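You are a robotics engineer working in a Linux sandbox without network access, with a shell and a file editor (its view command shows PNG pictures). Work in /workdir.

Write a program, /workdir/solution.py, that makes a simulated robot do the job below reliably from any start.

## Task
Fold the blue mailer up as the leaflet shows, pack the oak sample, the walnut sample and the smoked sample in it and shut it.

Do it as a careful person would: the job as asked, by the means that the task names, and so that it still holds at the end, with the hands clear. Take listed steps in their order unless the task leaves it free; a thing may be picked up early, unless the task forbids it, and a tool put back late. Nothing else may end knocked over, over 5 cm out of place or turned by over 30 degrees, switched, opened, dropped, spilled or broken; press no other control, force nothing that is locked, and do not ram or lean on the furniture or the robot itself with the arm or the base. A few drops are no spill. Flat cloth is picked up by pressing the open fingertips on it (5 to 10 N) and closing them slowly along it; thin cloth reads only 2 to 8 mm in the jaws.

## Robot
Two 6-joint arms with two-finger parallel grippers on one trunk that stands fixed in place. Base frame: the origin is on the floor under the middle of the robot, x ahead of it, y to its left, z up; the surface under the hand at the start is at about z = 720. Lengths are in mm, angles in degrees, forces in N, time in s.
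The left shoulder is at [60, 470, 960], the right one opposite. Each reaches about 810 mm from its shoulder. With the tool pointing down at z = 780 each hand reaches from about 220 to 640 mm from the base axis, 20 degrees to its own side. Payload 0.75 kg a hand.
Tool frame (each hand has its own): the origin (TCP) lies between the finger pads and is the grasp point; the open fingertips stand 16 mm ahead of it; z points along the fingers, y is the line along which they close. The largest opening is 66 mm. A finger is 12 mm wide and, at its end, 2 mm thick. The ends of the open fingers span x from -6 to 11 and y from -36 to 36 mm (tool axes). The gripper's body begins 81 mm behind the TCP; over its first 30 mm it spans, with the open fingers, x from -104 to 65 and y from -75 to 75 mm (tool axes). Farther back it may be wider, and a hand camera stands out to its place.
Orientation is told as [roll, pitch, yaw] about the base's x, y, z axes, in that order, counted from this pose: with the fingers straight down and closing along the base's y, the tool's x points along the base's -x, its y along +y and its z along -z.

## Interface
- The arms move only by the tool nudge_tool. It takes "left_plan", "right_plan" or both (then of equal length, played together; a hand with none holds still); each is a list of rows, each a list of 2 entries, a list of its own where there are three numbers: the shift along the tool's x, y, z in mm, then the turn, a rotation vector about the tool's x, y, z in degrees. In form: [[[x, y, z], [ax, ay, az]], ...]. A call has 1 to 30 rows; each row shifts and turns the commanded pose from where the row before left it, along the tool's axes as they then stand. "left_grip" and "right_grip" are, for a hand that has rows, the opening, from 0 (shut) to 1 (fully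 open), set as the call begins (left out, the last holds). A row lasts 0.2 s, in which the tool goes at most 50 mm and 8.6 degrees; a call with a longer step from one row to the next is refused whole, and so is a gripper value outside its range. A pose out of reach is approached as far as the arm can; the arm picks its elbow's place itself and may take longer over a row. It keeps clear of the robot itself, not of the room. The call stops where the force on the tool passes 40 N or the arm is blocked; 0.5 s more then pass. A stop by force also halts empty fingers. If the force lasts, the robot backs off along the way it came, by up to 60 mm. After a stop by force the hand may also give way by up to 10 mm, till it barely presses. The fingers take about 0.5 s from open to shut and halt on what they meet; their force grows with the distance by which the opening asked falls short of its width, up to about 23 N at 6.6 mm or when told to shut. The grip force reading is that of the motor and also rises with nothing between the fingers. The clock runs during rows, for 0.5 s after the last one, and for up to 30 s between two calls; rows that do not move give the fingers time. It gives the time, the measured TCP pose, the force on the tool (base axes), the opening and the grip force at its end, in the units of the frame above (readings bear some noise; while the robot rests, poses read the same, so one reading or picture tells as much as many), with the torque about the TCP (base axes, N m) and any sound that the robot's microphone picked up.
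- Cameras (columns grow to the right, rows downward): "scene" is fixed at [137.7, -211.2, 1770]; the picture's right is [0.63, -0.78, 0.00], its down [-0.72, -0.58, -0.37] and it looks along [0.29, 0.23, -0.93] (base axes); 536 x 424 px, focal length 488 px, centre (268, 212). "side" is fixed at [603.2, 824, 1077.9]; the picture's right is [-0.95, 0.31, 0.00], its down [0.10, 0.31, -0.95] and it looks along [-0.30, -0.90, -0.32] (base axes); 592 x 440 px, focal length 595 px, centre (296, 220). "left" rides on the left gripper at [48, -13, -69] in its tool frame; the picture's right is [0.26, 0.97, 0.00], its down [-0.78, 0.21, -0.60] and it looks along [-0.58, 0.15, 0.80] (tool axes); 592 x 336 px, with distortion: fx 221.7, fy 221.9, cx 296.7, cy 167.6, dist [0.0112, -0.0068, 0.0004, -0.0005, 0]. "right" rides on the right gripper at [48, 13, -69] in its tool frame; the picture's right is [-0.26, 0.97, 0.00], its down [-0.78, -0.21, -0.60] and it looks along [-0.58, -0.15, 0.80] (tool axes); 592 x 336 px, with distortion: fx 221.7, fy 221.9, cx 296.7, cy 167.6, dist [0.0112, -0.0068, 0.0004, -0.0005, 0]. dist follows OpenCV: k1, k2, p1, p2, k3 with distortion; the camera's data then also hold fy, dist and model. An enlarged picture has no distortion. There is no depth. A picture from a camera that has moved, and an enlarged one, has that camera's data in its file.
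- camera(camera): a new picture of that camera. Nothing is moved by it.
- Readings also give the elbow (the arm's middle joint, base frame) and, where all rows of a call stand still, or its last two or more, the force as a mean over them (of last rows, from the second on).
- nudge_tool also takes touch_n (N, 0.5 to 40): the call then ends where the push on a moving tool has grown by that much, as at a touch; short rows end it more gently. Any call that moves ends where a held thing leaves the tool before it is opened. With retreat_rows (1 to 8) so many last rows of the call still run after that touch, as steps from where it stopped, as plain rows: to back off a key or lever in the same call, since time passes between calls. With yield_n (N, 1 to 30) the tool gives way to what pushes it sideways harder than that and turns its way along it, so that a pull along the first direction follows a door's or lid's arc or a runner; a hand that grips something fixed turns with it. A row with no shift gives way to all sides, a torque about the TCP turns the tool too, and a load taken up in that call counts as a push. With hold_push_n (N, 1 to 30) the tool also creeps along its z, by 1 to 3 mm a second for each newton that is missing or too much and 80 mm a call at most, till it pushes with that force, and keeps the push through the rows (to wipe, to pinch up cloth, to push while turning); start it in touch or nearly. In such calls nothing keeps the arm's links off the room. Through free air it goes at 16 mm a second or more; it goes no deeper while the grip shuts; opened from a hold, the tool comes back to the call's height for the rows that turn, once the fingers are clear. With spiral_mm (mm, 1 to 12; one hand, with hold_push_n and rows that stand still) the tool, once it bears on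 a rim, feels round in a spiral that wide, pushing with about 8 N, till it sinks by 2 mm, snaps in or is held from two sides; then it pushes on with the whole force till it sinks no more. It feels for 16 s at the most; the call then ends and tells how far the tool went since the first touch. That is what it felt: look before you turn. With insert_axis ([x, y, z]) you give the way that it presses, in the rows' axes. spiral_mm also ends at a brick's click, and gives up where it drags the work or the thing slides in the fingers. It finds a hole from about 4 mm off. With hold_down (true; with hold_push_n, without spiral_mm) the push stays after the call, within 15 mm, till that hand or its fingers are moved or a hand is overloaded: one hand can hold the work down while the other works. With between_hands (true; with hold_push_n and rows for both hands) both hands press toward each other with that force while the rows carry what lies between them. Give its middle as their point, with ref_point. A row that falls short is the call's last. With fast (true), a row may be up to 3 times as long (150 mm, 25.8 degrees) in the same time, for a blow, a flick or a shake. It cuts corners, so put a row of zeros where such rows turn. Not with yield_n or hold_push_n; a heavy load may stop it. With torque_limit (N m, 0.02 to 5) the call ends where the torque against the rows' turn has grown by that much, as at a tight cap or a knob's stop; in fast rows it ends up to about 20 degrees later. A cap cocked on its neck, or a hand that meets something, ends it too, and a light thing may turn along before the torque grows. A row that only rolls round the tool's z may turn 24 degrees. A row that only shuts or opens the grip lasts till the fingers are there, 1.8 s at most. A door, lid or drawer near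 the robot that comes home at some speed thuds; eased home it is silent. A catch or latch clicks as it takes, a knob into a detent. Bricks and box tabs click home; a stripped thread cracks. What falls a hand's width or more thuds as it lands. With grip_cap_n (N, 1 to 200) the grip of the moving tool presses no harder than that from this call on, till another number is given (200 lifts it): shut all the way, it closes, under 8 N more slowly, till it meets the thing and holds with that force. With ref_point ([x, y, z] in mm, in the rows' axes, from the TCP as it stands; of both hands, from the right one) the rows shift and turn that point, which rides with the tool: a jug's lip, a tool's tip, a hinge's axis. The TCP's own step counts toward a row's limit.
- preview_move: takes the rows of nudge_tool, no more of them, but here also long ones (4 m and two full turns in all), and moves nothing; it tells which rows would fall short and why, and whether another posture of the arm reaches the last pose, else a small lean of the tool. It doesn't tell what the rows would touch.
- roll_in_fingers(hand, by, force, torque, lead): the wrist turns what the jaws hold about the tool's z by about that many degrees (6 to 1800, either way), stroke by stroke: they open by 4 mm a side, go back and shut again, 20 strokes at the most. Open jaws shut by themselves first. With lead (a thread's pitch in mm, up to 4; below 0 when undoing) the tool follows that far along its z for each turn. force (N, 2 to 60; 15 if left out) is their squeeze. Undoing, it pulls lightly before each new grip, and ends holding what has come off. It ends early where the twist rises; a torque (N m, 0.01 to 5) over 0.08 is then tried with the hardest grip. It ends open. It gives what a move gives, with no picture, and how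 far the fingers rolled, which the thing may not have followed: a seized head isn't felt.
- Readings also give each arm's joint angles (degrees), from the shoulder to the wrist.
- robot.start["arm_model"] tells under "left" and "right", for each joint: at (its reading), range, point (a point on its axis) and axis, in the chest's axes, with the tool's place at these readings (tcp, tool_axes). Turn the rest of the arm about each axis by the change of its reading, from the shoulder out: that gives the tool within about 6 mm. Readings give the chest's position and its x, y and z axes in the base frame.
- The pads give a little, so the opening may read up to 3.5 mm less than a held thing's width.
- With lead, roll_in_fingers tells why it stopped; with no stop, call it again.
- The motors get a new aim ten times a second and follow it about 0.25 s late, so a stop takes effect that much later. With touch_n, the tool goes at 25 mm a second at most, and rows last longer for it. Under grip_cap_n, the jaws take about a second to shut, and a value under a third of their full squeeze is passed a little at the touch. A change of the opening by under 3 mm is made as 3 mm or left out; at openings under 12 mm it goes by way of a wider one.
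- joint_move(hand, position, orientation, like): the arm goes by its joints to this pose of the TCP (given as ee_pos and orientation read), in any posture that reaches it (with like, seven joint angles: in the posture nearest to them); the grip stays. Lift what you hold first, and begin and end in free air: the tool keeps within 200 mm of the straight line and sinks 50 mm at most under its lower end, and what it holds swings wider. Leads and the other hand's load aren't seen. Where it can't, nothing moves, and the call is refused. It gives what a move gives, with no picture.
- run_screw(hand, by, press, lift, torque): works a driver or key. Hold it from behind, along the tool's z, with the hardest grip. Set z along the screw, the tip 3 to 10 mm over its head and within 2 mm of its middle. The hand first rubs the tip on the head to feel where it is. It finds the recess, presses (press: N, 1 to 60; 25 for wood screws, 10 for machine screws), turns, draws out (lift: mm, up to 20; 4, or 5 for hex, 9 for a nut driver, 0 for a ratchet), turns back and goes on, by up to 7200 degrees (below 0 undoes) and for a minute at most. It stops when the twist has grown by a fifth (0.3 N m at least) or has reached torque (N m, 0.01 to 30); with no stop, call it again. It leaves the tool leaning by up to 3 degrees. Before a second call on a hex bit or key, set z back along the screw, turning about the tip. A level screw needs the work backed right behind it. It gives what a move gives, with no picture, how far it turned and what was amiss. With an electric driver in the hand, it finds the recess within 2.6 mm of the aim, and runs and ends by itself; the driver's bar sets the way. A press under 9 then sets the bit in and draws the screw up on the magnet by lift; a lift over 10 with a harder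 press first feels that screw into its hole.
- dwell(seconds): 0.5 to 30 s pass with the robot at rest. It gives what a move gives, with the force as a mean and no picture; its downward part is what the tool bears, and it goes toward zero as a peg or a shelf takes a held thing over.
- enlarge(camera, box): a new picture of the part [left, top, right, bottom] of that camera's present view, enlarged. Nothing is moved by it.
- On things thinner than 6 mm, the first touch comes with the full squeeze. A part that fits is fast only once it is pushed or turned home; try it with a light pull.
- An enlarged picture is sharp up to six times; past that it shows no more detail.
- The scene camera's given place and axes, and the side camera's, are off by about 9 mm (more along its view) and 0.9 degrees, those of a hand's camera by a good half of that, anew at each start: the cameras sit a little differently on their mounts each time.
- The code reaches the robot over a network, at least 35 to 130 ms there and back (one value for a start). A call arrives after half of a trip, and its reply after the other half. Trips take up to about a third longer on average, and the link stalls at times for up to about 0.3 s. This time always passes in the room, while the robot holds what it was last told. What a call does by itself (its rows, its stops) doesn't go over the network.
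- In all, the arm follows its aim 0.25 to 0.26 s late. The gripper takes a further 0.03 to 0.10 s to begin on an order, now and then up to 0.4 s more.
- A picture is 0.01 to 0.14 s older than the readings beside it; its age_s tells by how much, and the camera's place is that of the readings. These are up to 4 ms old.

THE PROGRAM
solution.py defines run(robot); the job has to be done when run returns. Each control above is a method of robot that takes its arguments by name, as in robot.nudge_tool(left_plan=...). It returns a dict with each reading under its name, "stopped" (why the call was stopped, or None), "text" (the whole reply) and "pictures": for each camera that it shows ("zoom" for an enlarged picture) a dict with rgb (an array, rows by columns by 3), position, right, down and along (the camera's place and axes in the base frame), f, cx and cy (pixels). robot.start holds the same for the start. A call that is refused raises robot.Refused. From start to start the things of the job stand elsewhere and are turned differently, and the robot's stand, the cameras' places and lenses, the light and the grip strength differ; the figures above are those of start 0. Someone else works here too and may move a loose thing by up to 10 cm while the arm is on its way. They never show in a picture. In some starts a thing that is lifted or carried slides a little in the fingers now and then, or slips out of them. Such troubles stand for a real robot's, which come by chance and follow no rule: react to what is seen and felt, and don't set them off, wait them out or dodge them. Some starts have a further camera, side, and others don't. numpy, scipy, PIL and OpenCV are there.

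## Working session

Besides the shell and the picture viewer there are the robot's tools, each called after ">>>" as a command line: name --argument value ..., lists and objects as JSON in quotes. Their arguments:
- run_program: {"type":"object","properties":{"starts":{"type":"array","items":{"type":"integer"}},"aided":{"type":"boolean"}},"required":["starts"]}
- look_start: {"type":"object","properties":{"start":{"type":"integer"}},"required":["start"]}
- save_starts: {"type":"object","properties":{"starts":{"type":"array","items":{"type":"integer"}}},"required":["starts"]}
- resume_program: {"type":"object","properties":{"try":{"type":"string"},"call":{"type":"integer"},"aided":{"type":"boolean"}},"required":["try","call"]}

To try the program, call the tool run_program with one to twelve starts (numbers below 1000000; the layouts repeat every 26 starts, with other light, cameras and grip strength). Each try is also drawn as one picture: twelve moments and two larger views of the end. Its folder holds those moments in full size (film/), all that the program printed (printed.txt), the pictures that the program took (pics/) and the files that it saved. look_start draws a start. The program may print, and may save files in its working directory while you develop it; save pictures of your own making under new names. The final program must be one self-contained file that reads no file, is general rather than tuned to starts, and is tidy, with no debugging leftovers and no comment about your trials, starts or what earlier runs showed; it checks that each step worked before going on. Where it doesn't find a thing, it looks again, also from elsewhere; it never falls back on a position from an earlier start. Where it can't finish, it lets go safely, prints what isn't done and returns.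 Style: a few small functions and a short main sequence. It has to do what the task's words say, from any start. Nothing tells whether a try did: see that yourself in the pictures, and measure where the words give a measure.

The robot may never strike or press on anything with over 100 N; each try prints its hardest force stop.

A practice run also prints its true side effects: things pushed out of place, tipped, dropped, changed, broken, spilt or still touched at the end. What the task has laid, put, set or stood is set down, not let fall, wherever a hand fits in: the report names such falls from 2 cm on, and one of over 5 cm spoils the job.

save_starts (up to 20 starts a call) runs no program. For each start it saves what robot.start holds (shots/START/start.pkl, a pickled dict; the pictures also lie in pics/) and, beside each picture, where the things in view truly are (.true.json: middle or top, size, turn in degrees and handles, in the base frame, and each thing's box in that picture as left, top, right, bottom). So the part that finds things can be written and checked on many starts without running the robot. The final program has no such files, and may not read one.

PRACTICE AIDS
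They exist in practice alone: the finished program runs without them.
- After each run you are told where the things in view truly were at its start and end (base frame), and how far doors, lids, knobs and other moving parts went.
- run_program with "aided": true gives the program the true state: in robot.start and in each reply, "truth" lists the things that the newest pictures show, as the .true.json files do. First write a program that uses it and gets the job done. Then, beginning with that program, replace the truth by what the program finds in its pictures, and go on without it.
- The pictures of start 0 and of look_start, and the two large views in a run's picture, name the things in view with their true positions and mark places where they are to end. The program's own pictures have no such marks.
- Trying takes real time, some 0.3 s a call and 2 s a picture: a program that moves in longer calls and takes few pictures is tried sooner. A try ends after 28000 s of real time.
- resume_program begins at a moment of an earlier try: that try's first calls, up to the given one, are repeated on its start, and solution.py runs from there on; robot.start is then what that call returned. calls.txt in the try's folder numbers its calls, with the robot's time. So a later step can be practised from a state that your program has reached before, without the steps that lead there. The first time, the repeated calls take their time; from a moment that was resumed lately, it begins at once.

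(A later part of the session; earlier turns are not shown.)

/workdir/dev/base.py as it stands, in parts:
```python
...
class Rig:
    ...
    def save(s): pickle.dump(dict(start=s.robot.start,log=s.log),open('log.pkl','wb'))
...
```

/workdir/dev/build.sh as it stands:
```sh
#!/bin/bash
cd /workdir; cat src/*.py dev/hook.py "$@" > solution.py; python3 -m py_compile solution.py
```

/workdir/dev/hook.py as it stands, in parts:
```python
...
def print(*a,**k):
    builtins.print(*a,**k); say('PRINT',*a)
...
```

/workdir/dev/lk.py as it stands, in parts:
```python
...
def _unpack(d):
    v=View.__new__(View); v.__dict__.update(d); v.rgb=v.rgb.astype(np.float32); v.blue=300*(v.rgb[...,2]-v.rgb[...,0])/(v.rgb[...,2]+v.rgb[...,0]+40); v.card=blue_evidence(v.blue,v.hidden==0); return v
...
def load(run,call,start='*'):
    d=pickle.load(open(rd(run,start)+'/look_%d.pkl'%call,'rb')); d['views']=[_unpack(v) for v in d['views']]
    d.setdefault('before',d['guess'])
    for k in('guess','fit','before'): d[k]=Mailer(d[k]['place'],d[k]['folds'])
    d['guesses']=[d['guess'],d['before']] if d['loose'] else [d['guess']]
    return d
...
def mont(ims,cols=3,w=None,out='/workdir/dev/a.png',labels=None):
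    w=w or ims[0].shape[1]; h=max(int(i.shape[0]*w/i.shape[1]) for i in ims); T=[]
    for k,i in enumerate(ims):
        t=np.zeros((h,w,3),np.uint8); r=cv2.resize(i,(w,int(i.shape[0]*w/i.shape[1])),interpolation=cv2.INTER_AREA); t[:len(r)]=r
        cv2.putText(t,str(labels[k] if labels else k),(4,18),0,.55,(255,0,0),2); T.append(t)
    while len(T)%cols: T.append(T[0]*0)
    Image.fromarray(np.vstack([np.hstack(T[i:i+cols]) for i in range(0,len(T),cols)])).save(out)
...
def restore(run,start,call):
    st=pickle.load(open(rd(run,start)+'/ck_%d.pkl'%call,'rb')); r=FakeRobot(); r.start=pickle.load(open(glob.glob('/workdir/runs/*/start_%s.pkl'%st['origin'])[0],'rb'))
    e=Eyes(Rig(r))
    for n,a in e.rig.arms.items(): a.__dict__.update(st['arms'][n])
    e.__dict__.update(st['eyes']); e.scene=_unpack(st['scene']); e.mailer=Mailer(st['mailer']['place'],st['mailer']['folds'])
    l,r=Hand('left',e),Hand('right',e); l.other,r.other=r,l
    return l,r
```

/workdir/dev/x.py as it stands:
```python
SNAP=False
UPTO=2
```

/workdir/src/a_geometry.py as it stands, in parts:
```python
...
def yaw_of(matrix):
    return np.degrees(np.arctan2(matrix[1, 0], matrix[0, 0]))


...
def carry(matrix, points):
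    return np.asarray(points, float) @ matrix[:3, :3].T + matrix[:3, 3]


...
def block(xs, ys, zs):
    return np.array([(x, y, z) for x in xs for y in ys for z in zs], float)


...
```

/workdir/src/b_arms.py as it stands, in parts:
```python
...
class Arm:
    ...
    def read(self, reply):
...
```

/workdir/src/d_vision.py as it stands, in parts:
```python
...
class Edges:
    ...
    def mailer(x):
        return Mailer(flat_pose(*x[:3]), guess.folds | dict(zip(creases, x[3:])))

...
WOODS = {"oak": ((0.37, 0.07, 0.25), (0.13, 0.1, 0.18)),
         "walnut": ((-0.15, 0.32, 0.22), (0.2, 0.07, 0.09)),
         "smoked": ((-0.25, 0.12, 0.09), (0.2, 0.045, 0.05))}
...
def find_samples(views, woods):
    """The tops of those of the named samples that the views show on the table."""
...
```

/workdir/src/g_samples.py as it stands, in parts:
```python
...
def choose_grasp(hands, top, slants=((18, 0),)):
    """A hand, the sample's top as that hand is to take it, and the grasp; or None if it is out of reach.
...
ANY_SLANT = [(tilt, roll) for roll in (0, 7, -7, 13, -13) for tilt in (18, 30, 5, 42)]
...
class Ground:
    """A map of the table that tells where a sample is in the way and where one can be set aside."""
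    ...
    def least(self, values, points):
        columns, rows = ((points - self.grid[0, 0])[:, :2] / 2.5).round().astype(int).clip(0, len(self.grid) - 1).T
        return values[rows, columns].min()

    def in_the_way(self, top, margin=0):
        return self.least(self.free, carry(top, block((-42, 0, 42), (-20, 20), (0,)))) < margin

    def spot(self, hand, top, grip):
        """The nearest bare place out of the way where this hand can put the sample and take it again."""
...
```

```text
truly, parts that move: blue mailer right back ear turns from 90 (shut) to 0 (open) degrees: 0 at the start, -36.5 to 147.5 on the way, 89.5 at the end; blue mailer right inner wall turns from 90 (shut) to 0 (open) degrees: -0 at the start, -0 to 109.8 on the way, 98.2 at the end; blue mailer right wall top turns from 90 (shut) to 0 (open) degrees: -0 at the start, -0.1 to 98.3 on the way, 81.1 at the end; blue mailer right lid wing turns from 90 (shut) to 0 (open) degrees: 0 at the start, -13.7 to 148.5 on the way, 89 at the end; blue mailer right outer wall turns from 90 (shut) to 0 (open) degrees: -0 at the start, -0 to 90.4 on the way, 89.6 at the end; blue mailer left lid wing turns from 90 (shut) to 0 (open) degrees: 0 at the start, 0 to 155.1 on the way, 90.3 at the end; blue mailer back wall turns from 90 (shut) to 0 (open) degrees: -0 at the start, -0 to 150.5 on the way, 91.1 at the end; blue mailer lid turns from 90 (shut) to 0 (open) degrees: -0 at the start, -4.1 to 91.5 on the way, 91.4 at the end
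The mailer is folded, packed and shut.

start 131: the program ran to its end; ended at 1701 s after 770 calls; force stops 0; side effects: none; picture: runs/070_start131/film.png
truly, at the start (base frame, mm): blue mailer middle [321.0, -21.0, 721.0], turned -107.0 degrees; oak sample middle [637.0, 219.0, 728.0], turned 31.0 degrees; blue mailer inside top [325.0, -22.0, 723.0], turned -107.0 degrees; walnut sample middle [521.0, 218.0, 728.0], turned 79.0 degrees; smoked sample middle [570.0, -425.0, 728.0], turned 93.0 degrees; blue mailer left wall top middle [365.0, 125.0, 721.0], turned to -0.0 degrees (shut 90.0, open 0.0); blue mailer left outer wall middle [355.0, 93.0, 721.0], turned to -0.0 degrees (shut 90.0, open 0.0); blue mailer left inner wall middle [375.0, 157.0, 721.0], turned to -0.0 degrees (shut 90.0, open 0.0); blue mailer left front ear middle [275.0, 105.0, 721.0], turned to -0.0 degrees (shut 90.0, open 0.0); blue mailer left back ear middle [429.0, 59.0, 721.0], turned to 0.0 degrees (shut 90.0, open 0.0); blue mailer front wall middle [243.0, 3.0, 721.0], turned to 0.0 degrees (shut 90.0, open 0.0); blue mailer back wall middle [400.0, -45.0, 721.0], turned to -0.0 degrees (shut 90.0, open 0.0); blue mailer right wall top middle [277.0, -167.0, 721.0], turned to -0.0 degrees (shut 90.0, open 0.0); blue mailer right outer wall middle [287.0, -135.0, 721.0], turned to -0.0 degrees (shut 90.0, open 0.0); blue mailer right inner wall middle [267.0, -199.0, 721.0], turned to -0.0 degrees (shut 90.0, open 0.0); blue mailer left lid wing middle [505.0, 27.0, 721.0], turned to 0.0 degrees (shut 90.0, open 0.0)
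truly, at the end (base frame, mm): blue mailer middle [373.0, -7.0, 721.0], turned -93.0 degrees; oak sample middle [378.0, 23.0, 731.0], turned -5.0 degrees; blue mailer inside top [377.0, -7.0, 723.0], turned -93.0 degrees; walnut sample middle [372.0, -32.0, 731.0], turned -2.0 degrees; smoked sample middle [375.0, -7.0, 747.0], turned 177.0 degrees; brass wing nut middle [348.0, 368.0, 730.0], turned -20.0 degrees; blue mailer left wall top middle [377.0, 78.0, 782.0], turned to 90.7 degrees (shut 90.0, open 0.0); blue mailer right wall top middle [369.0, -92.0, 783.0], turned to 81.5 degrees (shut 90.0, open 0.0); steel collar middle [423.0, 370.0, 725.0], turned 180.0 degrees; blue mailer left outer wall middle [378.0, 81.0, 752.0], turned to 89.5 degrees (shut 90.0, open 0.0); blue mailer right outer wall middle [369.0, -96.0, 752.0], turned to 89.6 degrees (shut 90.0, open 0.0); blue mailer left front ear middle [348.0, 79.0, 751.0], turned to 89.4 degrees (shut 90.0, open 0.0); blue mailer right front ear middle [340.0, -91.0, 751.0], turned to 89.4 degrees (shut 90.0, open 0.0); blue mailer right inner wall middle [370.0, -88.0, 754.0], turned to 97.7 degrees (shut 90.0, open 0.0); blue mailer left lid wing middle [378.0, 70.0, 758.0], turned to 89.0 degrees (shut 90.0, open 0.0); blue mailer left inner wall middle [377.0, 74.0, 753.0], turned to 88.6 degrees (shut 90.0, open 0.0)
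truly, parts that move: blue mailer left wall top turns from 90 (shut) to 0 (open) degrees: -0 at the start, -0.7 to 98.2 on the way, 90.7 at the end; blue mailer left outer wall turns from 90 (shut) to 0 (open) degrees: -0 at the start, -0.6 to 90.4 on the way, 89.5 at the end; blue mailer left inner wall turns from 90 (shut) to 0 (open) degrees: -0 at the start, -0 to 108.6 on the way, 88.6 at the end; blue mailer left front ear turns from 90 (shut) to 0 (open) degrees: -0 at the start, -34.1 to 151.4 on the way, 89.4 at the end; blue mailer left back ear turns from 90 (shut) to 0 (open) degrees: 0 at the start, -42.8 to 150 on the way, 89.5 at the end; blue mailer front wall turns from 90 (shut) to 0 (open) degrees: 0 at the start, 0 to 150.3 on the way, 89.3 at the end; blue mailer back wall turns from 90 (shut) to 0 (open) degrees: -0 at the start, -0 to 152.2 on the way, 91.1 at the end; blue mailer right wall top turns from 90 (shut) to 0 (open) degrees: -0 at the start, -0.4 to 98.3 on the way, 81.5 at the end
The mailer is folded, packed and shut.
```

```bash
cd /workdir; diff <(cat src/*.py) solution.py && echo same; ls runs/070_start128 runs/070_start128/pics | tr '\n' ' ' | cut -c1-1500; echo; sed -n '60,150p' runs/070_start127/calls.txt | awk '{printf "%s:%s ", $1,substr($4,1,3)}'; ls runs/070_start127/pics | sed -n '1,110p' | grep png | tr '\n' ' '
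```

```text
same
runs/070_start128: calls.txt film film.png pics printed.txt solution.py  runs/070_start128/pics: 000_left.json 000_left.png 000_right.json 000_right.png 000_scene.json 000_scene.png 000_side.json 000_side.png 005_scene.json 005_scene.png 009_left.json 009_left.png 012_zoom.json 012_zoom.png 017_left.json 017_left.png 019_left.json 019_left.png 022_left.json 022_left.png 024_left.json 024_left.png 027_left.json 027_left.png 030_left.json 030_left.png 033_left.json 033_left.png 037_left.json 037_left.png 044_right.json 044_right.png 046_zoom.json 046_zoom.png 050_right.json 050_right.png 054_right.json 054_right.png 057_right.json 057_right.png 059_right.json 059_right.png 063_right.json 063_right.png 067_right.json 067_right.png 070_right.json 070_right.png 073_right.json 073_right.png 078_scene.json 078_scene.png 079_zoom.json 079_zoom.png 081_left.json 081_left.png 082_zoom.json 082_zoom.png 086_scene.json 086_scene.png 087_left.json 087_left.png 088_right.json 088_right.png 100_left.json 100_left.png 101_zoom.json 101_zoom.png 104_scene.json 104_scene.png 105_left.json 105_left.png 106_right.json 106_right.png 117_left.json 117_left.png 118_zoom.json 118_zoom.png 122_scene.json 122_scene.png 123_left.json 123_left.png 124_right.json 124_right.png 135_left.json 135_left.png 136_zoom.json 136_zoom.png 140_scene.json 140_scene.png 141_left.json 141_left.png 142_right.json 142_right.png 153_left.json 153_left.png 154_zoom.json 154_zoom.png 157_scene.json 157_scene.png 158_left.

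60:cam 61:enl 62:nud 63:cam 64:enl 65:nud 66:nud 67:cam 68:cam 69:cam 70:nud 71:nud 72:nud 73:nud 74:cam 75:nud 76:cam 77:nud 78:nud 79:nud 80:nud 81:nud 82:nud 83:nud 84:nud 85:nud 86:nud 87:nud 88:cam 89:enl 90:nud 91:nud 92:cam 93:cam 94:cam 95:nud 96:nud 97:nud 98:nud 99:nud 100:cam 101:nud 102:nud 103:cam 104:nud 105:nud 106:nud 107:nud 108:nud 109:nud 110:nud 111:nud 112:nud 113:nud 114:nud 115:cam 116:enl 117:nud 118:nud 119:cam 120:cam 121:cam 122:nud 123:nud 124:nud 125:nud 126:nud 127:cam 128:nud 129:nud 130:nud 131:nud 132:cam 133:nud 134:nud 135:nud 136:nud 137:nud 138:nud 139:nud 140:nud 141:nud 142:nud 143:nud 144:cam 145:enl 146:nud 147:nud 148:cam 149:cam 150:cam 000_left.png 000_right.png 000_scene.png 000_side.png 004_scene.png 008_left.png 011_zoom.png 019_left.png 023_left.png 026_left.png 029_left.png 032_left.png 035_left.png 038_left.png 041_left.png 048_right.png 051_zoom.png 056_right.png 059_right.png 062_right.png 064_right.png 067_right.png 070_right.png 072_right.png 075_right.png 078_scene.png 079_zoom.png 081_left.png 082_zoom.png 086_scene.png 087_left.png 088_right.png 094_left.png 096_left.png 1003_right.png 1005_right.png 1007_zoom.png 110_left.png 111_zoom.png 115_scene.png 116_left.png 117_right.png 124_left.png 127_left.png 140_left.png 141_zoom.png 145_scene.png 146_left.png 147_right.png 154_left.png 159_left.png 172_left.png 173_zoom.png 177_scene.png 178_left.png 
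```

```bash
cd /workdir && python3 - <<'E'
from PIL import Image, ImageDraw
def sheet(files,cols,w,out):
    ims=[Image.open(f).convert('RGB') for f in files]; ims=[i.resize((w,i.height*w//i.width)) for i in ims]
    h=max(i.height for i in ims); S=Image.new('RGB',(cols*w,h*((len(ims)+cols-1)//cols)))
    for k,(i,f) in enumerate(zip(ims,files)):
        ImageDraw.Draw(i).text((4,4),f.split('/')[-1],fill=(255,0,0)); S.paste(i,(k%cols*w,k//cols*h))
    S.save(out)
sheet(['runs/070_start128/pics/%s.png'%n for n in('086_scene','087_left','088_right')],3,592,'dev/a.png')
sheet(['runs/070_start127/pics/%s.png'%n for n in('094_left','096_left','124_left','127_left','154_left','159_left')],3,480,'dev/b.png')
E
```

```text
(no output)
```

View /workdir/dev/a.png

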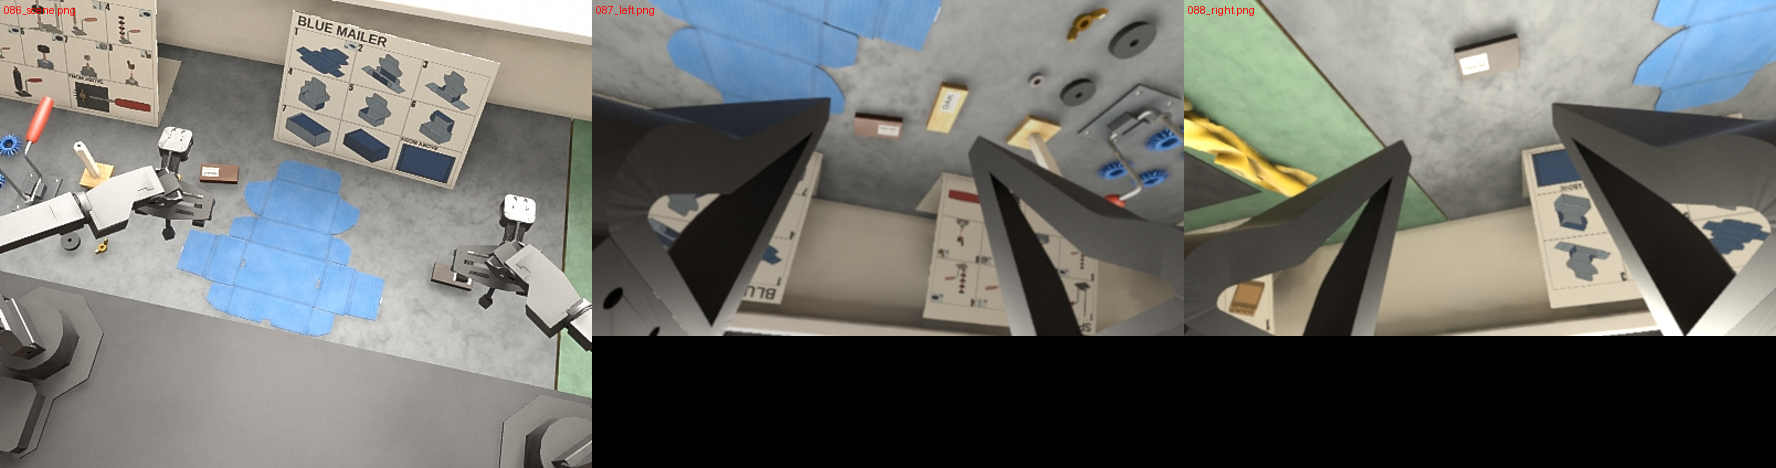

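View /workdir/dev/b.png

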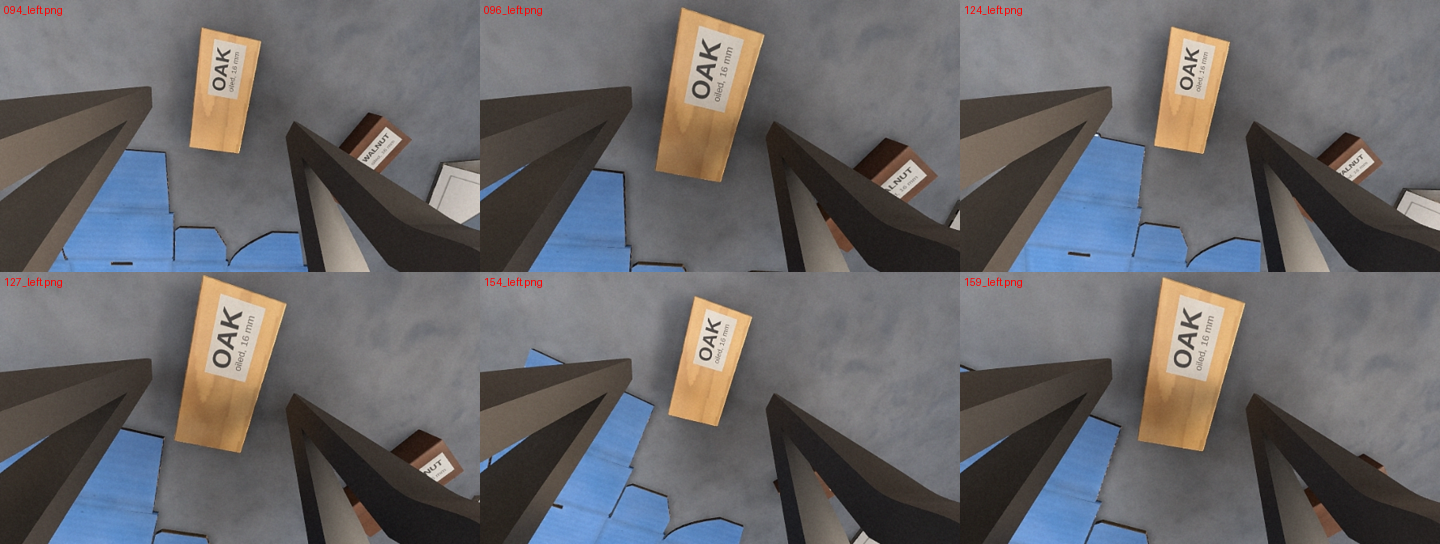

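```bash
cd /workdir && printf 'SNAP=False\nUPTO=2\n' > dev/x.py && dev/build.sh dev/x.py
```

```text
(no output)
```

>>> run_program --starts '[127,128]' --aided true

```text
start 127: the program ran to its end; ended at 412 s after 190 calls; force stops 0; side effects: none; picture: runs/071_start127/film.png
truly, at the start (base frame, mm): blue mailer middle [271.0, -57.0, 721.0], turned -98.0 degrees; oak sample middle [397.0, 197.0, 728.0], turned 79.0 degrees; blue mailer inside top [275.0, -58.0, 723.0], turned -98.0 degrees; walnut sample middle [520.0, 133.0, 728.0], turned 56.0 degrees; smoked sample middle [345.0, -311.0, 728.0], turned 122.0 degrees; blue mailer left inner wall middle [296.0, 127.0, 721.0], turned to -0.0 degrees (shut 90.0, open 0.0); blue mailer left back ear middle [365.0, 38.0, 721.0], turned to 0.0 degrees (shut 90.0, open 0.0); blue mailer left wall top middle [292.0, 94.0, 721.0], turned to -0.0 degrees (shut 90.0, open 0.0); blue mailer left outer wall middle [287.0, 60.0, 721.0], turned to -0.0 degrees (shut 90.0, open 0.0); blue mailer left lid wing middle [445.0, 19.0, 721.0], turned to 0.0 degrees (shut 90.0, open 0.0); blue mailer left front ear middle [206.0, 60.0, 721.0], turned to -0.0 degrees (shut 90.0, open 0.0); blue mailer back wall middle [352.0, -69.0, 721.0], turned to -0.0 degrees (shut 90.0, open 0.0); blue mailer right back ear middle [336.0, -175.0, 721.0], turned to 0.0 degrees (shut 90.0, open 0.0); blue mailer lid middle [432.0, -80.0, 721.0], turned to -0.0 degrees (shut 90.0, open 0.0); blue mailer right lid wing middle [418.0, -178.0, 721.0], turned to 0.0 degrees (shut 90.0, open 0.0); blue mailer right wall top middle [250.0, -209.0, 721.0], turned to -0.0 degrees (shut 90.0, open 0.0)
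truly, at the end (base frame, mm): blue mailer middle [271.0, -57.0, 721.0], turned -98.0 degrees; oak sample middle [525.0, 247.0, 728.0], turned 0.0 degrees; blue mailer inside top [275.0, -58.0, 723.0], turned -98.0 degrees; walnut sample middle [402.0, 278.0, 728.0], turned 179.0 degrees; smoked sample middle [459.0, -294.0, 728.0], turned -180.0 degrees; blue mailer right back ear middle [336.0, -175.0, 721.0], turned to 0.0 degrees (shut 90.0, open 0.0); blue mailer right inner wall middle [245.0, -241.0, 721.0], turned to -0.0 degrees (shut 90.0, open 0.0); blue mailer right lid wing middle [418.0, -178.0, 721.0], turned to 0.0 degrees (shut 90.0, open 0.0); blue mailer right wall top middle [250.0, -209.0, 721.0], turned to -0.0 degrees (shut 90.0, open 0.0); blue mailer right outer wall middle [255.0, -175.0, 721.0], turned to -0.0 degrees (shut 90.0, open 0.0); blue mailer left inner wall middle [296.0, 127.0, 721.0], turned to -0.0 degrees (shut 90.0, open 0.0); steel collar middle [373.0, 420.0, 725.0], turned 180.0 degrees; brass wing nut middle [298.0, 418.0, 730.0], turned -20.0 degrees; blue mailer left wall top middle [292.0, 94.0, 721.0], turned to -0.0 degrees (shut 90.0, open 0.0); blue mailer back wall middle [352.0, -69.0, 721.0], turned to -0.0 degrees (shut 90.0, open 0.0); blue mailer lid middle [432.0, -80.0, 721.0], turned to -0.0 degrees (shut 90.0, open 0.0)
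truly, parts that move: blue mailer left inner wall turns from 90 (shut) to 0 (open) degrees: -0 at the start, -0 to -0 on the way, -0 at the end; blue mailer left back ear turns from 90 (shut) to 0 (open) degrees: 0 at the start, 0 to 0 on the way, 0 at the end; blue mailer left wall top turns from 90 (shut) to 0 (open) degrees: -0 at the start, -0 to -0 on the way, -0 at the end; blue mailer left outer wall turns from 90 (shut) to 0 (open) degrees: -0 at the start, -0 to -0 on the way, -0 at the end; blue mailer left lid wing turns from 90 (shut) to 0 (open) degrees: 0 at the start, 0 to 0 on the way, 0 at the end; blue mailer left front ear turns from 90 (shut) to 0 (open) degrees: -0 at the start, -0 to -0 on the way, -0 at the end; blue mailer back wall turns from 90 (shut) to 0 (open) degrees: -0 at the start, -0 to -0 on the way, -0 at the end; blue mailer right back ear turns from 90 (shut) to 0 (open) degrees: 0 at the start, 0 to 0 on the way, 0 at the end
set aside: the sample is not in the fingers
The mailer is folded, packed and shut.

start 128: the program ran to its end; ended at 299 s after 130 calls; force stops 0; side effects: none; picture: runs/071_start128/film.png
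truly, at the start (base frame, mm): blue mailer middle [324.0, 86.0, 721.0], turned -93.0 degrees; oak sample middle [454.0, 368.0, 728.0], turned -174.0 degrees; blue mailer inside top [328.0, 86.0, 723.0], turned -93.0 degrees; walnut sample middle [522.0, 271.0, 728.0], turned 99.0 degrees; smoked sample middle [393.0, -269.0, 728.0], turned -93.0 degrees; blue mailer right outer wall middle [317.0, -33.0, 721.0], turned to -0.0 degrees (shut 90.0, open 0.0); blue mailer right front ear middle [238.0, -17.0, 721.0], turned to -0.0 degrees (shut 90.0, open 0.0); blue mailer right wall top middle [316.0, -67.0, 721.0], turned to -0.0 degrees (shut 90.0, open 0.0); blue mailer right inner wall middle [314.0, -100.0, 721.0], turned to -0.0 degrees (shut 90.0, open 0.0); blue mailer right back ear middle [399.0, -26.0, 721.0], turned to 0.0 degrees (shut 90.0, open 0.0); blue mailer front wall middle [242.0, 90.0, 721.0], turned to 0.0 degrees (shut 90.0, open 0.0); blue mailer back wall middle [406.0, 82.0, 721.0], turned to -0.0 degrees (shut 90.0, open 0.0); blue mailer right lid wing middle [481.0, -22.0, 721.0], turned to 0.0 degrees (shut 90.0, open 0.0); blue mailer left front ear middle [249.0, 198.0, 721.0], turned to -0.0 degrees (shut 90.0, open 0.0); blue mailer lid middle [486.0, 77.0, 721.0], turned to -0.0 degrees (shut 90.0, open 0.0); blue mailer left outer wall middle [330.0, 205.0, 721.0], turned to -0.0 degrees (shut 90.0, open 0.0)
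truly, at the end (base frame, mm): blue mailer middle [324.0, 86.0, 721.0], turned -93.0 degrees; oak sample middle [454.0, 368.0, 728.0], turned -174.0 degrees; blue mailer inside top [328.0, 86.0, 723.0], turned -93.0 degrees; walnut sample middle [327.0, 384.0, 728.0], turned 52.0 degrees; smoked sample middle [485.0, -301.0, 728.0], turned -1.0 degrees; blue mailer left wall top middle [332.0, 239.0, 721.0], turned to -0.0 degrees (shut 90.0, open 0.0); blue mailer left inner wall middle [334.0, 272.0, 721.0], turned to -0.0 degrees (shut 90.0, open 0.0); blue mailer left outer wall middle [330.0, 205.0, 721.0], turned to -0.0 degrees (shut 90.0, open 0.0); blue mailer left back ear middle [410.0, 189.0, 721.0], turned to 0.0 degrees (shut 90.0, open 0.0); blue mailer left front ear middle [249.0, 198.0, 721.0], turned to -0.0 degrees (shut 90.0, open 0.0); blue mailer left lid wing middle [491.0, 176.0, 721.0], turned to 0.0 degrees (shut 90.0, open 0.0); blue mailer right inner wall middle [314.0, -100.0, 721.0], turned to -0.0 degrees (shut 90.0, open 0.0); blue mailer back wall middle [406.0, 82.0, 721.0], turned to -0.0 degrees (shut 90.0, open 0.0); blue mailer front wall middle [242.0, 90.0, 721.0], turned to 0.0 degrees (shut 90.0, open 0.0); blue mailer right wall top middle [316.0, -67.0, 721.0], turned to -0.0 degrees (shut 90.0, open 0.0); steel collar middle [373.0, 470.0, 725.0], turned 180.0 degrees
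truly, parts that move: blue mailer right outer wall turns from 90 (shut) to 0 (open) degrees: -0 at the start, -0 to -0 on the way, -0 at the end; blue mailer right front ear turns from 90 (shut) to 0 (open) degrees: -0 at the start, -0 to -0 on the way, -0 at the end; blue mailer right wall top turns from 90 (shut) to 0 (open) degrees: -0 at the start, -0 to -0 on the way, -0 at the end; blue mailer right inner wall turns from 90 (shut) to 0 (open) degrees: -0 at the start, -0 to -0 on the way, -0 at the end; blue mailer right back ear turns from 90 (shut) to 0 (open) degrees: 0 at the start, 0 to 0 on the way, 0 at the end; blue mailer front wall turns from 90 (shut) to 0 (open) degrees: 0 at the start, 0 to 0 on the way, 0 at the end; blue mailer back wall turns from 90 (shut) to 0 (open) degrees: -0 at the start, -0 to -0 on the way, -0 at the end; blue mailer right lid wing turns from 90 (shut) to 0 (open) degrees: 0 at the start, 0 to 0 on the way, 0 at the end
The mailer is folded, packed and shut.
```

```bash
cd /workdir && grep -E 'measure|PRINT|samples|tips|sight' runs/071_start127/log.txt | cut -c1-170 | head -24; grep -E ' (pick|set_down):' runs/071_start127/all.txt | head -24 | sed -E 's/\| R .*//' | cut -c1-150
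```

```text
   #8 tips left True [-1.8  8.5 10.5]
   #30 sight left True [3.1 1.  0.6 0.7 0.8 0.6 0.8 0.6 0.6] [-0.2 -0.1 -0.2  2.8 -0.6  0.8]
   #37 tips right True [ 2.8  1.7 -0.7]
   #56 sight right True [3.1 1.  0.6 0.7 0.7 0.8 0.7 0.5 0.6 1.5 0.7 0.4 0.6 0.7 3.3 0.5 0.6 1.3] [-1.  -0.1 -0.2  1.9 -1.4  1.5]
#68 samples 1.7s oak(405,195,82) smoked(352,-310,120) walnut(530,135,60) T oak(397,197,79) walnut(520,133,56) smoked(345,-311,122)
#74 measure [404.  197.5 736.   79.5] guess [405.  195.  736.   82.5] T[397.0, 197.0, 728.0, 79.0]
#77 measure [404.  197.5 736.   79.5] guess [404.  197.5 736.   79.5] T[397.0, 197.0, 728.0, 79.0]
   #80 stopped in row 7 (left hand): the held thing left the tool; the commanded pose is now the measured one
PRINT set aside: the sample is not in the fingers
#95 samples 1.6s oak(420,185,112) walnut(530,135,60) smoked(352,-312,120) T oak(412,187,112) walnut(520,133,56) smoked(345,-311,122)
#101 measure [419.  187.5 736.  112.5] guess [420.  185.  736.  112.5] T[412.0, 187.0, 728.0, 112.0]
#108 measure [419.  188.5 736.  112.5] guess [419.  187.5 736.  112.5] T[412.0, 187.0, 728.0, 112.0]
#130 samples 1.3s oak(532,248,0) smoked(352,-310,120) walnut(530,135,60) T oak(525,247,0) walnut(520,133,56) smoked(345,-311,122)
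#135 measure [ 354.  -311.   736.   121.5] guess [ 352.5 -310.   736.   -60. ] T[345.0, -311.0, 728.0, 122.0]
#137 measure [ 353. -310.  736.  123.] guess [ 354.  -311.   736.   -58.5] T[345.0, -311.0, 728.0, 122.0]
#157 samples 1.2s oak(532,248,0) smoked(470,-292,180) walnut(530,135,60) T oak(525,247,0) walnut(520,133,56) smoked(459,-294,-180)
#163 measure [526.5 136.5 736.   57. ] guess [ 530.  135.  736. -120.] T[520.0, 133.0, 728.0, 56.0]
#168 measure [526.5 136.5 736.   57. ] guess [ 526.5  136.5  736.  -123. ] T[520.0, 133.0, 728.0, 56.0]
#188 samples 1.2s oak(532,248,0) walnut(410,280,180) smoked(470,-292,180) T oak(525,247,0) walnut(402,278,179) smoked(459,-294,-180)
PRINT The mailer is folded, packed and shut.
#71 t184 pick:1198 | L* at[-269,88,107] err[-4.5,-3.5,2.8] push[0,0,0] F[-7,-8,1] w66.1 
#72 t185 pick:1198 | L* at[-265,91,104] err[-1.2,-0.4,-0.4] push[0,0,0] F[-8,-8,1] w66.1 
#73 t186 pick:1199 | L* at[-264,91,66] err[-0.1,0.1,1.4] push[0,0,0] F[1,2,3] w66.1 
#75 t187 pick:1201 | L* at[-267,90,28] err[-0.4,0.4,1.2] push[0,0,0] F[1,2,3] w66.1 
#76 t188 pick:1202 | L* at[-267,90,26] err[-0.8,0.2,-0.8] push[0,0,0] F[-1,2,2] w66.1 
#78 t189 pick:1204 | L* at[-265,91,4] err[1.2,1.0,-0.1] push[0,0,0] F[-6,-7,4] w66.1 
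#79 t191 pick:1205 | L* at[-265,92,4] err[1.5,2.1,-0.5] push[0,0,0] F[-5,-5,3] w38.8 
#80 t193 pick:1207 | L* at[-264,88,103] err[2.2,-1.6,-1.5] push[0,0,0] F[2,3,0] w0.0 
#81 t194 pick:1207 | L* at[-268,88,104] err[-1.5,-1.4,-0.9] push[0,0,0] F[3,3,-4] w0.0 | R* at[197,104,161] err[0.3,0.4,0.5] push[0,0,0] F[-2,5,-4] w6
#98 t234 pick:1198 | L* at[-271,93,121] err[-14.7,-15.2,16.2] push[0,0,0] F[-6,-9,0] w66.1 
#99 t236 pick:1198 | L* at[-259,107,103] err[-2.0,-1.1,-1.3] push[0,0,0] F[-8,-11,1] w66.1 
#100 t237 pick:1199 | L* at[-259,107,64] err[-1.8,-1.0,-0.7] push[0,0,0] F[1,2,3] w66.1 
#102 t239 pick:1201 | L* at[-263,107,26] err[-3.6,0.0,-0.0] push[0,0,0] F[2,2,3] w66.1 
#103 t239 pick:1202 | L* at[-264,106,25] err[-4.6,-0.8,-1.9] push[0,0,0] F[-6,-7,2] w66.1 
#104 t240 pick:1202 | L* at[-258,107,26] err[1.1,0.5,-0.2] push[0,0,0] F[1,2,-3] w66.1 
#105 t241 pick:1202 | L* at[-258,109,26] err[0.8,1.8,-0.5] push[0,0,0] F[8,9,-6] w66.1 
#106 t242 pick:1202 | L* at[-260,108,26] err[-1.1,0.6,-0.9] push[0,0,0] F[8,11,-6] w66.1 
#107 t242 pick:1202 | L* at[-261,108,27] err[-1.8,1.2,0.7] push[0,0,0] F[-1,0,-5] w66.1 
#109 t244 pick:1204 | L* at[-260,108,3] err[-1.0,1.1,-1.1] push[0,0,0] F[-6,-7,3] w66.1 
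#110 t246 pick:1205 | L* at[-260,108,2] err[-1.1,0.7,-2.4] push[0,0,0] F[-3,-4,3] w38.8 
#111 t248 pick:1207 | L* at[-261,105,101] err[-1.7,-1.9,-3.6] push[0,0,0] F[-2,0,-5] w38.8 
#114 t257 set_down:1215 | L* at[-339,204,98] err[-1.8,-1.6,-1.9] push[0,0,0] F[1,2,3] w38.8 
#115 t259 set_down:1217 | L* at[-340,201,19] err[-2.7,-4.5,-5.8] push[0,0,0] F[-3,-6,3] w38.8 
#116 t260 set_down:1218 | L* at[-338,204,20] err[-0.5,-1.5,-4.5] push[0,0,0] F[-1,0,-5] w38.8 
```

```bash
cd /workdir && cat dev/lk.py | cut -c1-220; ls runs/071_start128 | tr '\n' ' '; grep -E 'samples|look ok' runs/071_start128/log.txt | cut -c1-150
```

```text
# offline access to look dumps with the current src
import sys,glob,pickle,numpy as np,cv2,os,time
from PIL import Image
src=''.join(open(f).read() for f in sorted(glob.glob('/workdir/src/*.py')))
exec(compile(src,'src','exec'),globals())
np.set_printoptions(precision=1,suppress=True,linewidth=200)
def _unpack(d):
    v=View.__new__(View); v.__dict__.update(d); v.rgb=v.rgb.astype(np.float32); v.blue=300*(v.rgb[...,2]-v.rgb[...,0])/(v.rgb[...,2]+v.rgb[...,0]+40); v.card=blue_evidence(v.blue,v.hidden==0); return v
def rd(run,start='*'): return glob.glob('/workdir/runs/%03d_start%s'%(run,start))[0]
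def load(run,call,start='*'):
    d=pickle.load(open(rd(run,start)+'/look_%d.pkl'%call,'rb')); d['views']=[_unpack(v) for v in d['views']]
    d.setdefault('before',d['guess'])
    for k in('guess','fit','before'): d[k]=Mailer(d[k]['place'],d[k]['folds'])
    d['guesses']=[d['guess'],d['before']] if d['loose'] else [d['guess']]
    return d
def overlay(view,mailer=None,reach=4,names=None):
    im=view.rgb.astype(np.uint8).copy()
    cs,_=cv2.findContours(view.hidden,cv2.RETR_LIST,cv2.CHAIN_APPROX_NONE); cv2.drawContours(im,cs,-1,(255,0,255),1)
    if mailer is not None:
        e=Edges(view,mailer,reach,names or PANELS); P=view.pixels(e.points(mailer.frames()))
        for p,sh,fo in zip(P,e.shown,e.found):
            if sh: cv2.circle(im,tuple(int(x) for x in p*16),14,(0,255,0) if fo else (255,0,0),-1,cv2.LINE_AA,4)
    return im
def mont(ims,cols=3,w=None,out='/workdir/dev/a.png',labels=None):
    w=w or ims[0].shape[1]; h=max(int(i.shape[0]*w/i.shape[1]) for i in ims); T=[]
    for k,i in enumerate(ims):
        t=np.zeros((h,w,3),np.uint8); r=cv2.resize(i,(w,int(i.shape[0]*w/i.shape[1])),interpolation=cv2.INTER_AREA); t[:len(r)]=r
        cv2.putText(t,str(labels[k] if labels else k),(4,18),0,.55,(255,0,0),2); T.append(t)
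    while len(T)%cols: T.append(T[0]*0)
    Image.fromarray(np.vstack([np.hstack(T[i:i+cols]) for i in range(0,len(T),cols)])).save(out)
def short(n): return ''.join(w[0] for w in n.split()) if ' ' in n else n
def fmt(m): return '(%.0f,%.0f,%.1f) '%(*m.place[:2,3],yaw_of(m.place))+' '.join('%s=%.0f'%(short(n),a) for n,a in m.folds.items() if abs(a)>2)
class FakeRobot:
    class Refused(Exception): pass
def restore(run,start,call):
    st=pickle.load(open(rd(run,start)+'/ck_%d.pkl'%call,'rb')); r=FakeRobot(); r.start=pickle.load(open(glob.glob('/workdir/runs/*/start_%s.pkl'%st['origin'])[0],'rb'))
    e=Eyes(Rig(r))
    for n,a in e.rig.arms.items(): a.__dict__.update(st['arms'][n])
    e.__dict__.update(st['eyes']); e.scene=_unpack(st['scene']); e.mailer=Mailer(st['mailer']['place'],st['mailer']['folds'])
    l,r=Hand('left',e),Hand('right',e); l.other,r.other=r,l
    return l,r
all.txt calls.txt ck_0.pkl ck_123.pkl ck_64.pkl ck_67.pkl ck_95.pkl film film.png log.txt look_123.pkl look_67.pkl look_95.pkl measure_105.pkl measure_108.pkl measure_78.pkl measure_82.pkl pics printed.txt solution.py start_1798360552602.pkl survey_100.pkl survey_128.pkl survey_72.pkl v001_67_look.jpg v002_78_sample.jpg v003_82_sample.jpg v004_95_look.jpg v005_105_sample.jpg v006_108_sample.jpg v007_123_look.jpg #67 t165 look ok E(317,94,-92.9) front=2 rw=-2 | 504/530 0.8s
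#72 samples 1.9s oak(450,370,-173) walnut(520,270,98) smoked(395,-262,-90) T oak(454,368,-174) walnut(522,271,99) smoked(393,-269,-93)
#95 t224 look ok E(317,93,-92.9) rw=-2 | 504/532 0.7s
#100 samples 1.5s oak(450,370,-173) walnut(322,385,53) smoked(395,-262,-90) T oak(454,368,-174) walnut(327,384,52) smoked(393,-269,-93)
#123 t281 look ok E(318,93,-92.9) front=2 | 503/527 0.7s
#128 samples 1.3s oak(450,368,-173) walnut(322,382,53) smoked(488,-295,0) T oak(454,368,-174) walnut(327,384,52) smoked(485,-301,-1)
```

```bash
cd /workdir && cat > dev/t7.py <<'E'
# spots for samples in the way: how many, on the first survey of each run
exec(open('/workdir/dev/lk.py').read())
import re
from multiprocessing import Pool
num=lambda f:int(re.findall(r'\d+',f)[-1])
def one(d):
    run,start=int(d.split('/')[-1][:3]),num(d)
    f=min(glob.glob(d+'/survey_*.pkl'),key=num); s=pickle.load(open(f,'rb')); views=[_unpack(v) for v in s['views']]
    ck=max(c for c in map(num,glob.glob(d+'/ck_*.pkl')) if c<num(f)); l,r=restore(run,start,ck)
    tops=find_samples(views,list(WOODS)); g=Ground(views,l.eyes.mailer.place); o='%d/%d L%d:'%(run,start,start%26)
    for w,t in tops.items():
        pts=carry(t,block((-42,0,42),(-20,20),(0,)))
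        o+=' %s %.0f'%(w[0],g.least(g.free,pts))
        if g.in_the_way(t):
            c=choose_grasp((l,r),t,ANY_SLANT); t0=time.time()
            try: sp=g.spot(*c); o+='->(%.0f,%.0f,%.0f) %.1fs'%(*sp[:2,3],yaw_of(sp),time.time()-t0)
            except Trouble: o+='->NONE'
    im=np.dstack([np.clip(g.bare*8,0,255),(g.bare>14)*160,(g.free<8)*200]).astype(np.uint8)
    for t in tops.values(): cv2.polylines(im,[((carry(t,[(-42,-20,0),(42,-20,0),(42,20,0),(-42,20,0)])-g.grid[0,0])[:,:2]/2.5).astype(np.int32)],True,(255,255,255),1)
    return o,np.ascontiguousarray(im[30:-30,140:340].transpose(1,0,2)[::-1,::-1])
ds=[d for a in sys.argv[1:] for d in sorted(glob.glob('/workdir/runs/'+a))]
R=Pool(4).map(one,ds); print('\n'.join(o for o,_ in R)); mont([i for _,i in R][:12],4 if len(R)>3 else len(R),420,labels=[o[:9] for o,_ in R])
E
python3 dev/t7.py 071_start128 068_start7[0-6] 068_start6[3-7]
```

```text
71/128 L24: o 33 w -8->(320,385,50) 0.1s s -40->(485,-295,0) 0.1s
68/70 L18: o 25 w -40->(560,280,0) 0.3s s -34->(560,-220,0) 0.3s
68/71 L19: o 55 w -40->(545,205,0) 0.1s s 12
68/72 L20: w -40->(560,265,0) 0.3s o -35->(560,265,0) 0.3s s 40
68/73 L21: o -12->(455,340,25) 0.2s w 8 s -35->(395,-325,-25) 0.2s
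68/74 L22: o 28 w 95 s 14
68/75 L23: o -40->(530,250,0) 0.2s s -1->(455,-295,0) 0.2s w -40->(530,250,0) 0.2s
68/76 L24: o 34 s -40->(485,-295,0) 0.2s w -2->(560,415,-25) 0.3s
68/63 L11: o -40->(470,280,0) 0.2s w 29 s 11
68/65 L13: s -40->(530,-265,0) 0.1s o 66 w 62
68/66 L14: o 15 s -40->(545,-265,0) 0.1s w 30
68/67 L15: o -40->(395,295,25) 0.1s s 18 w 2
```

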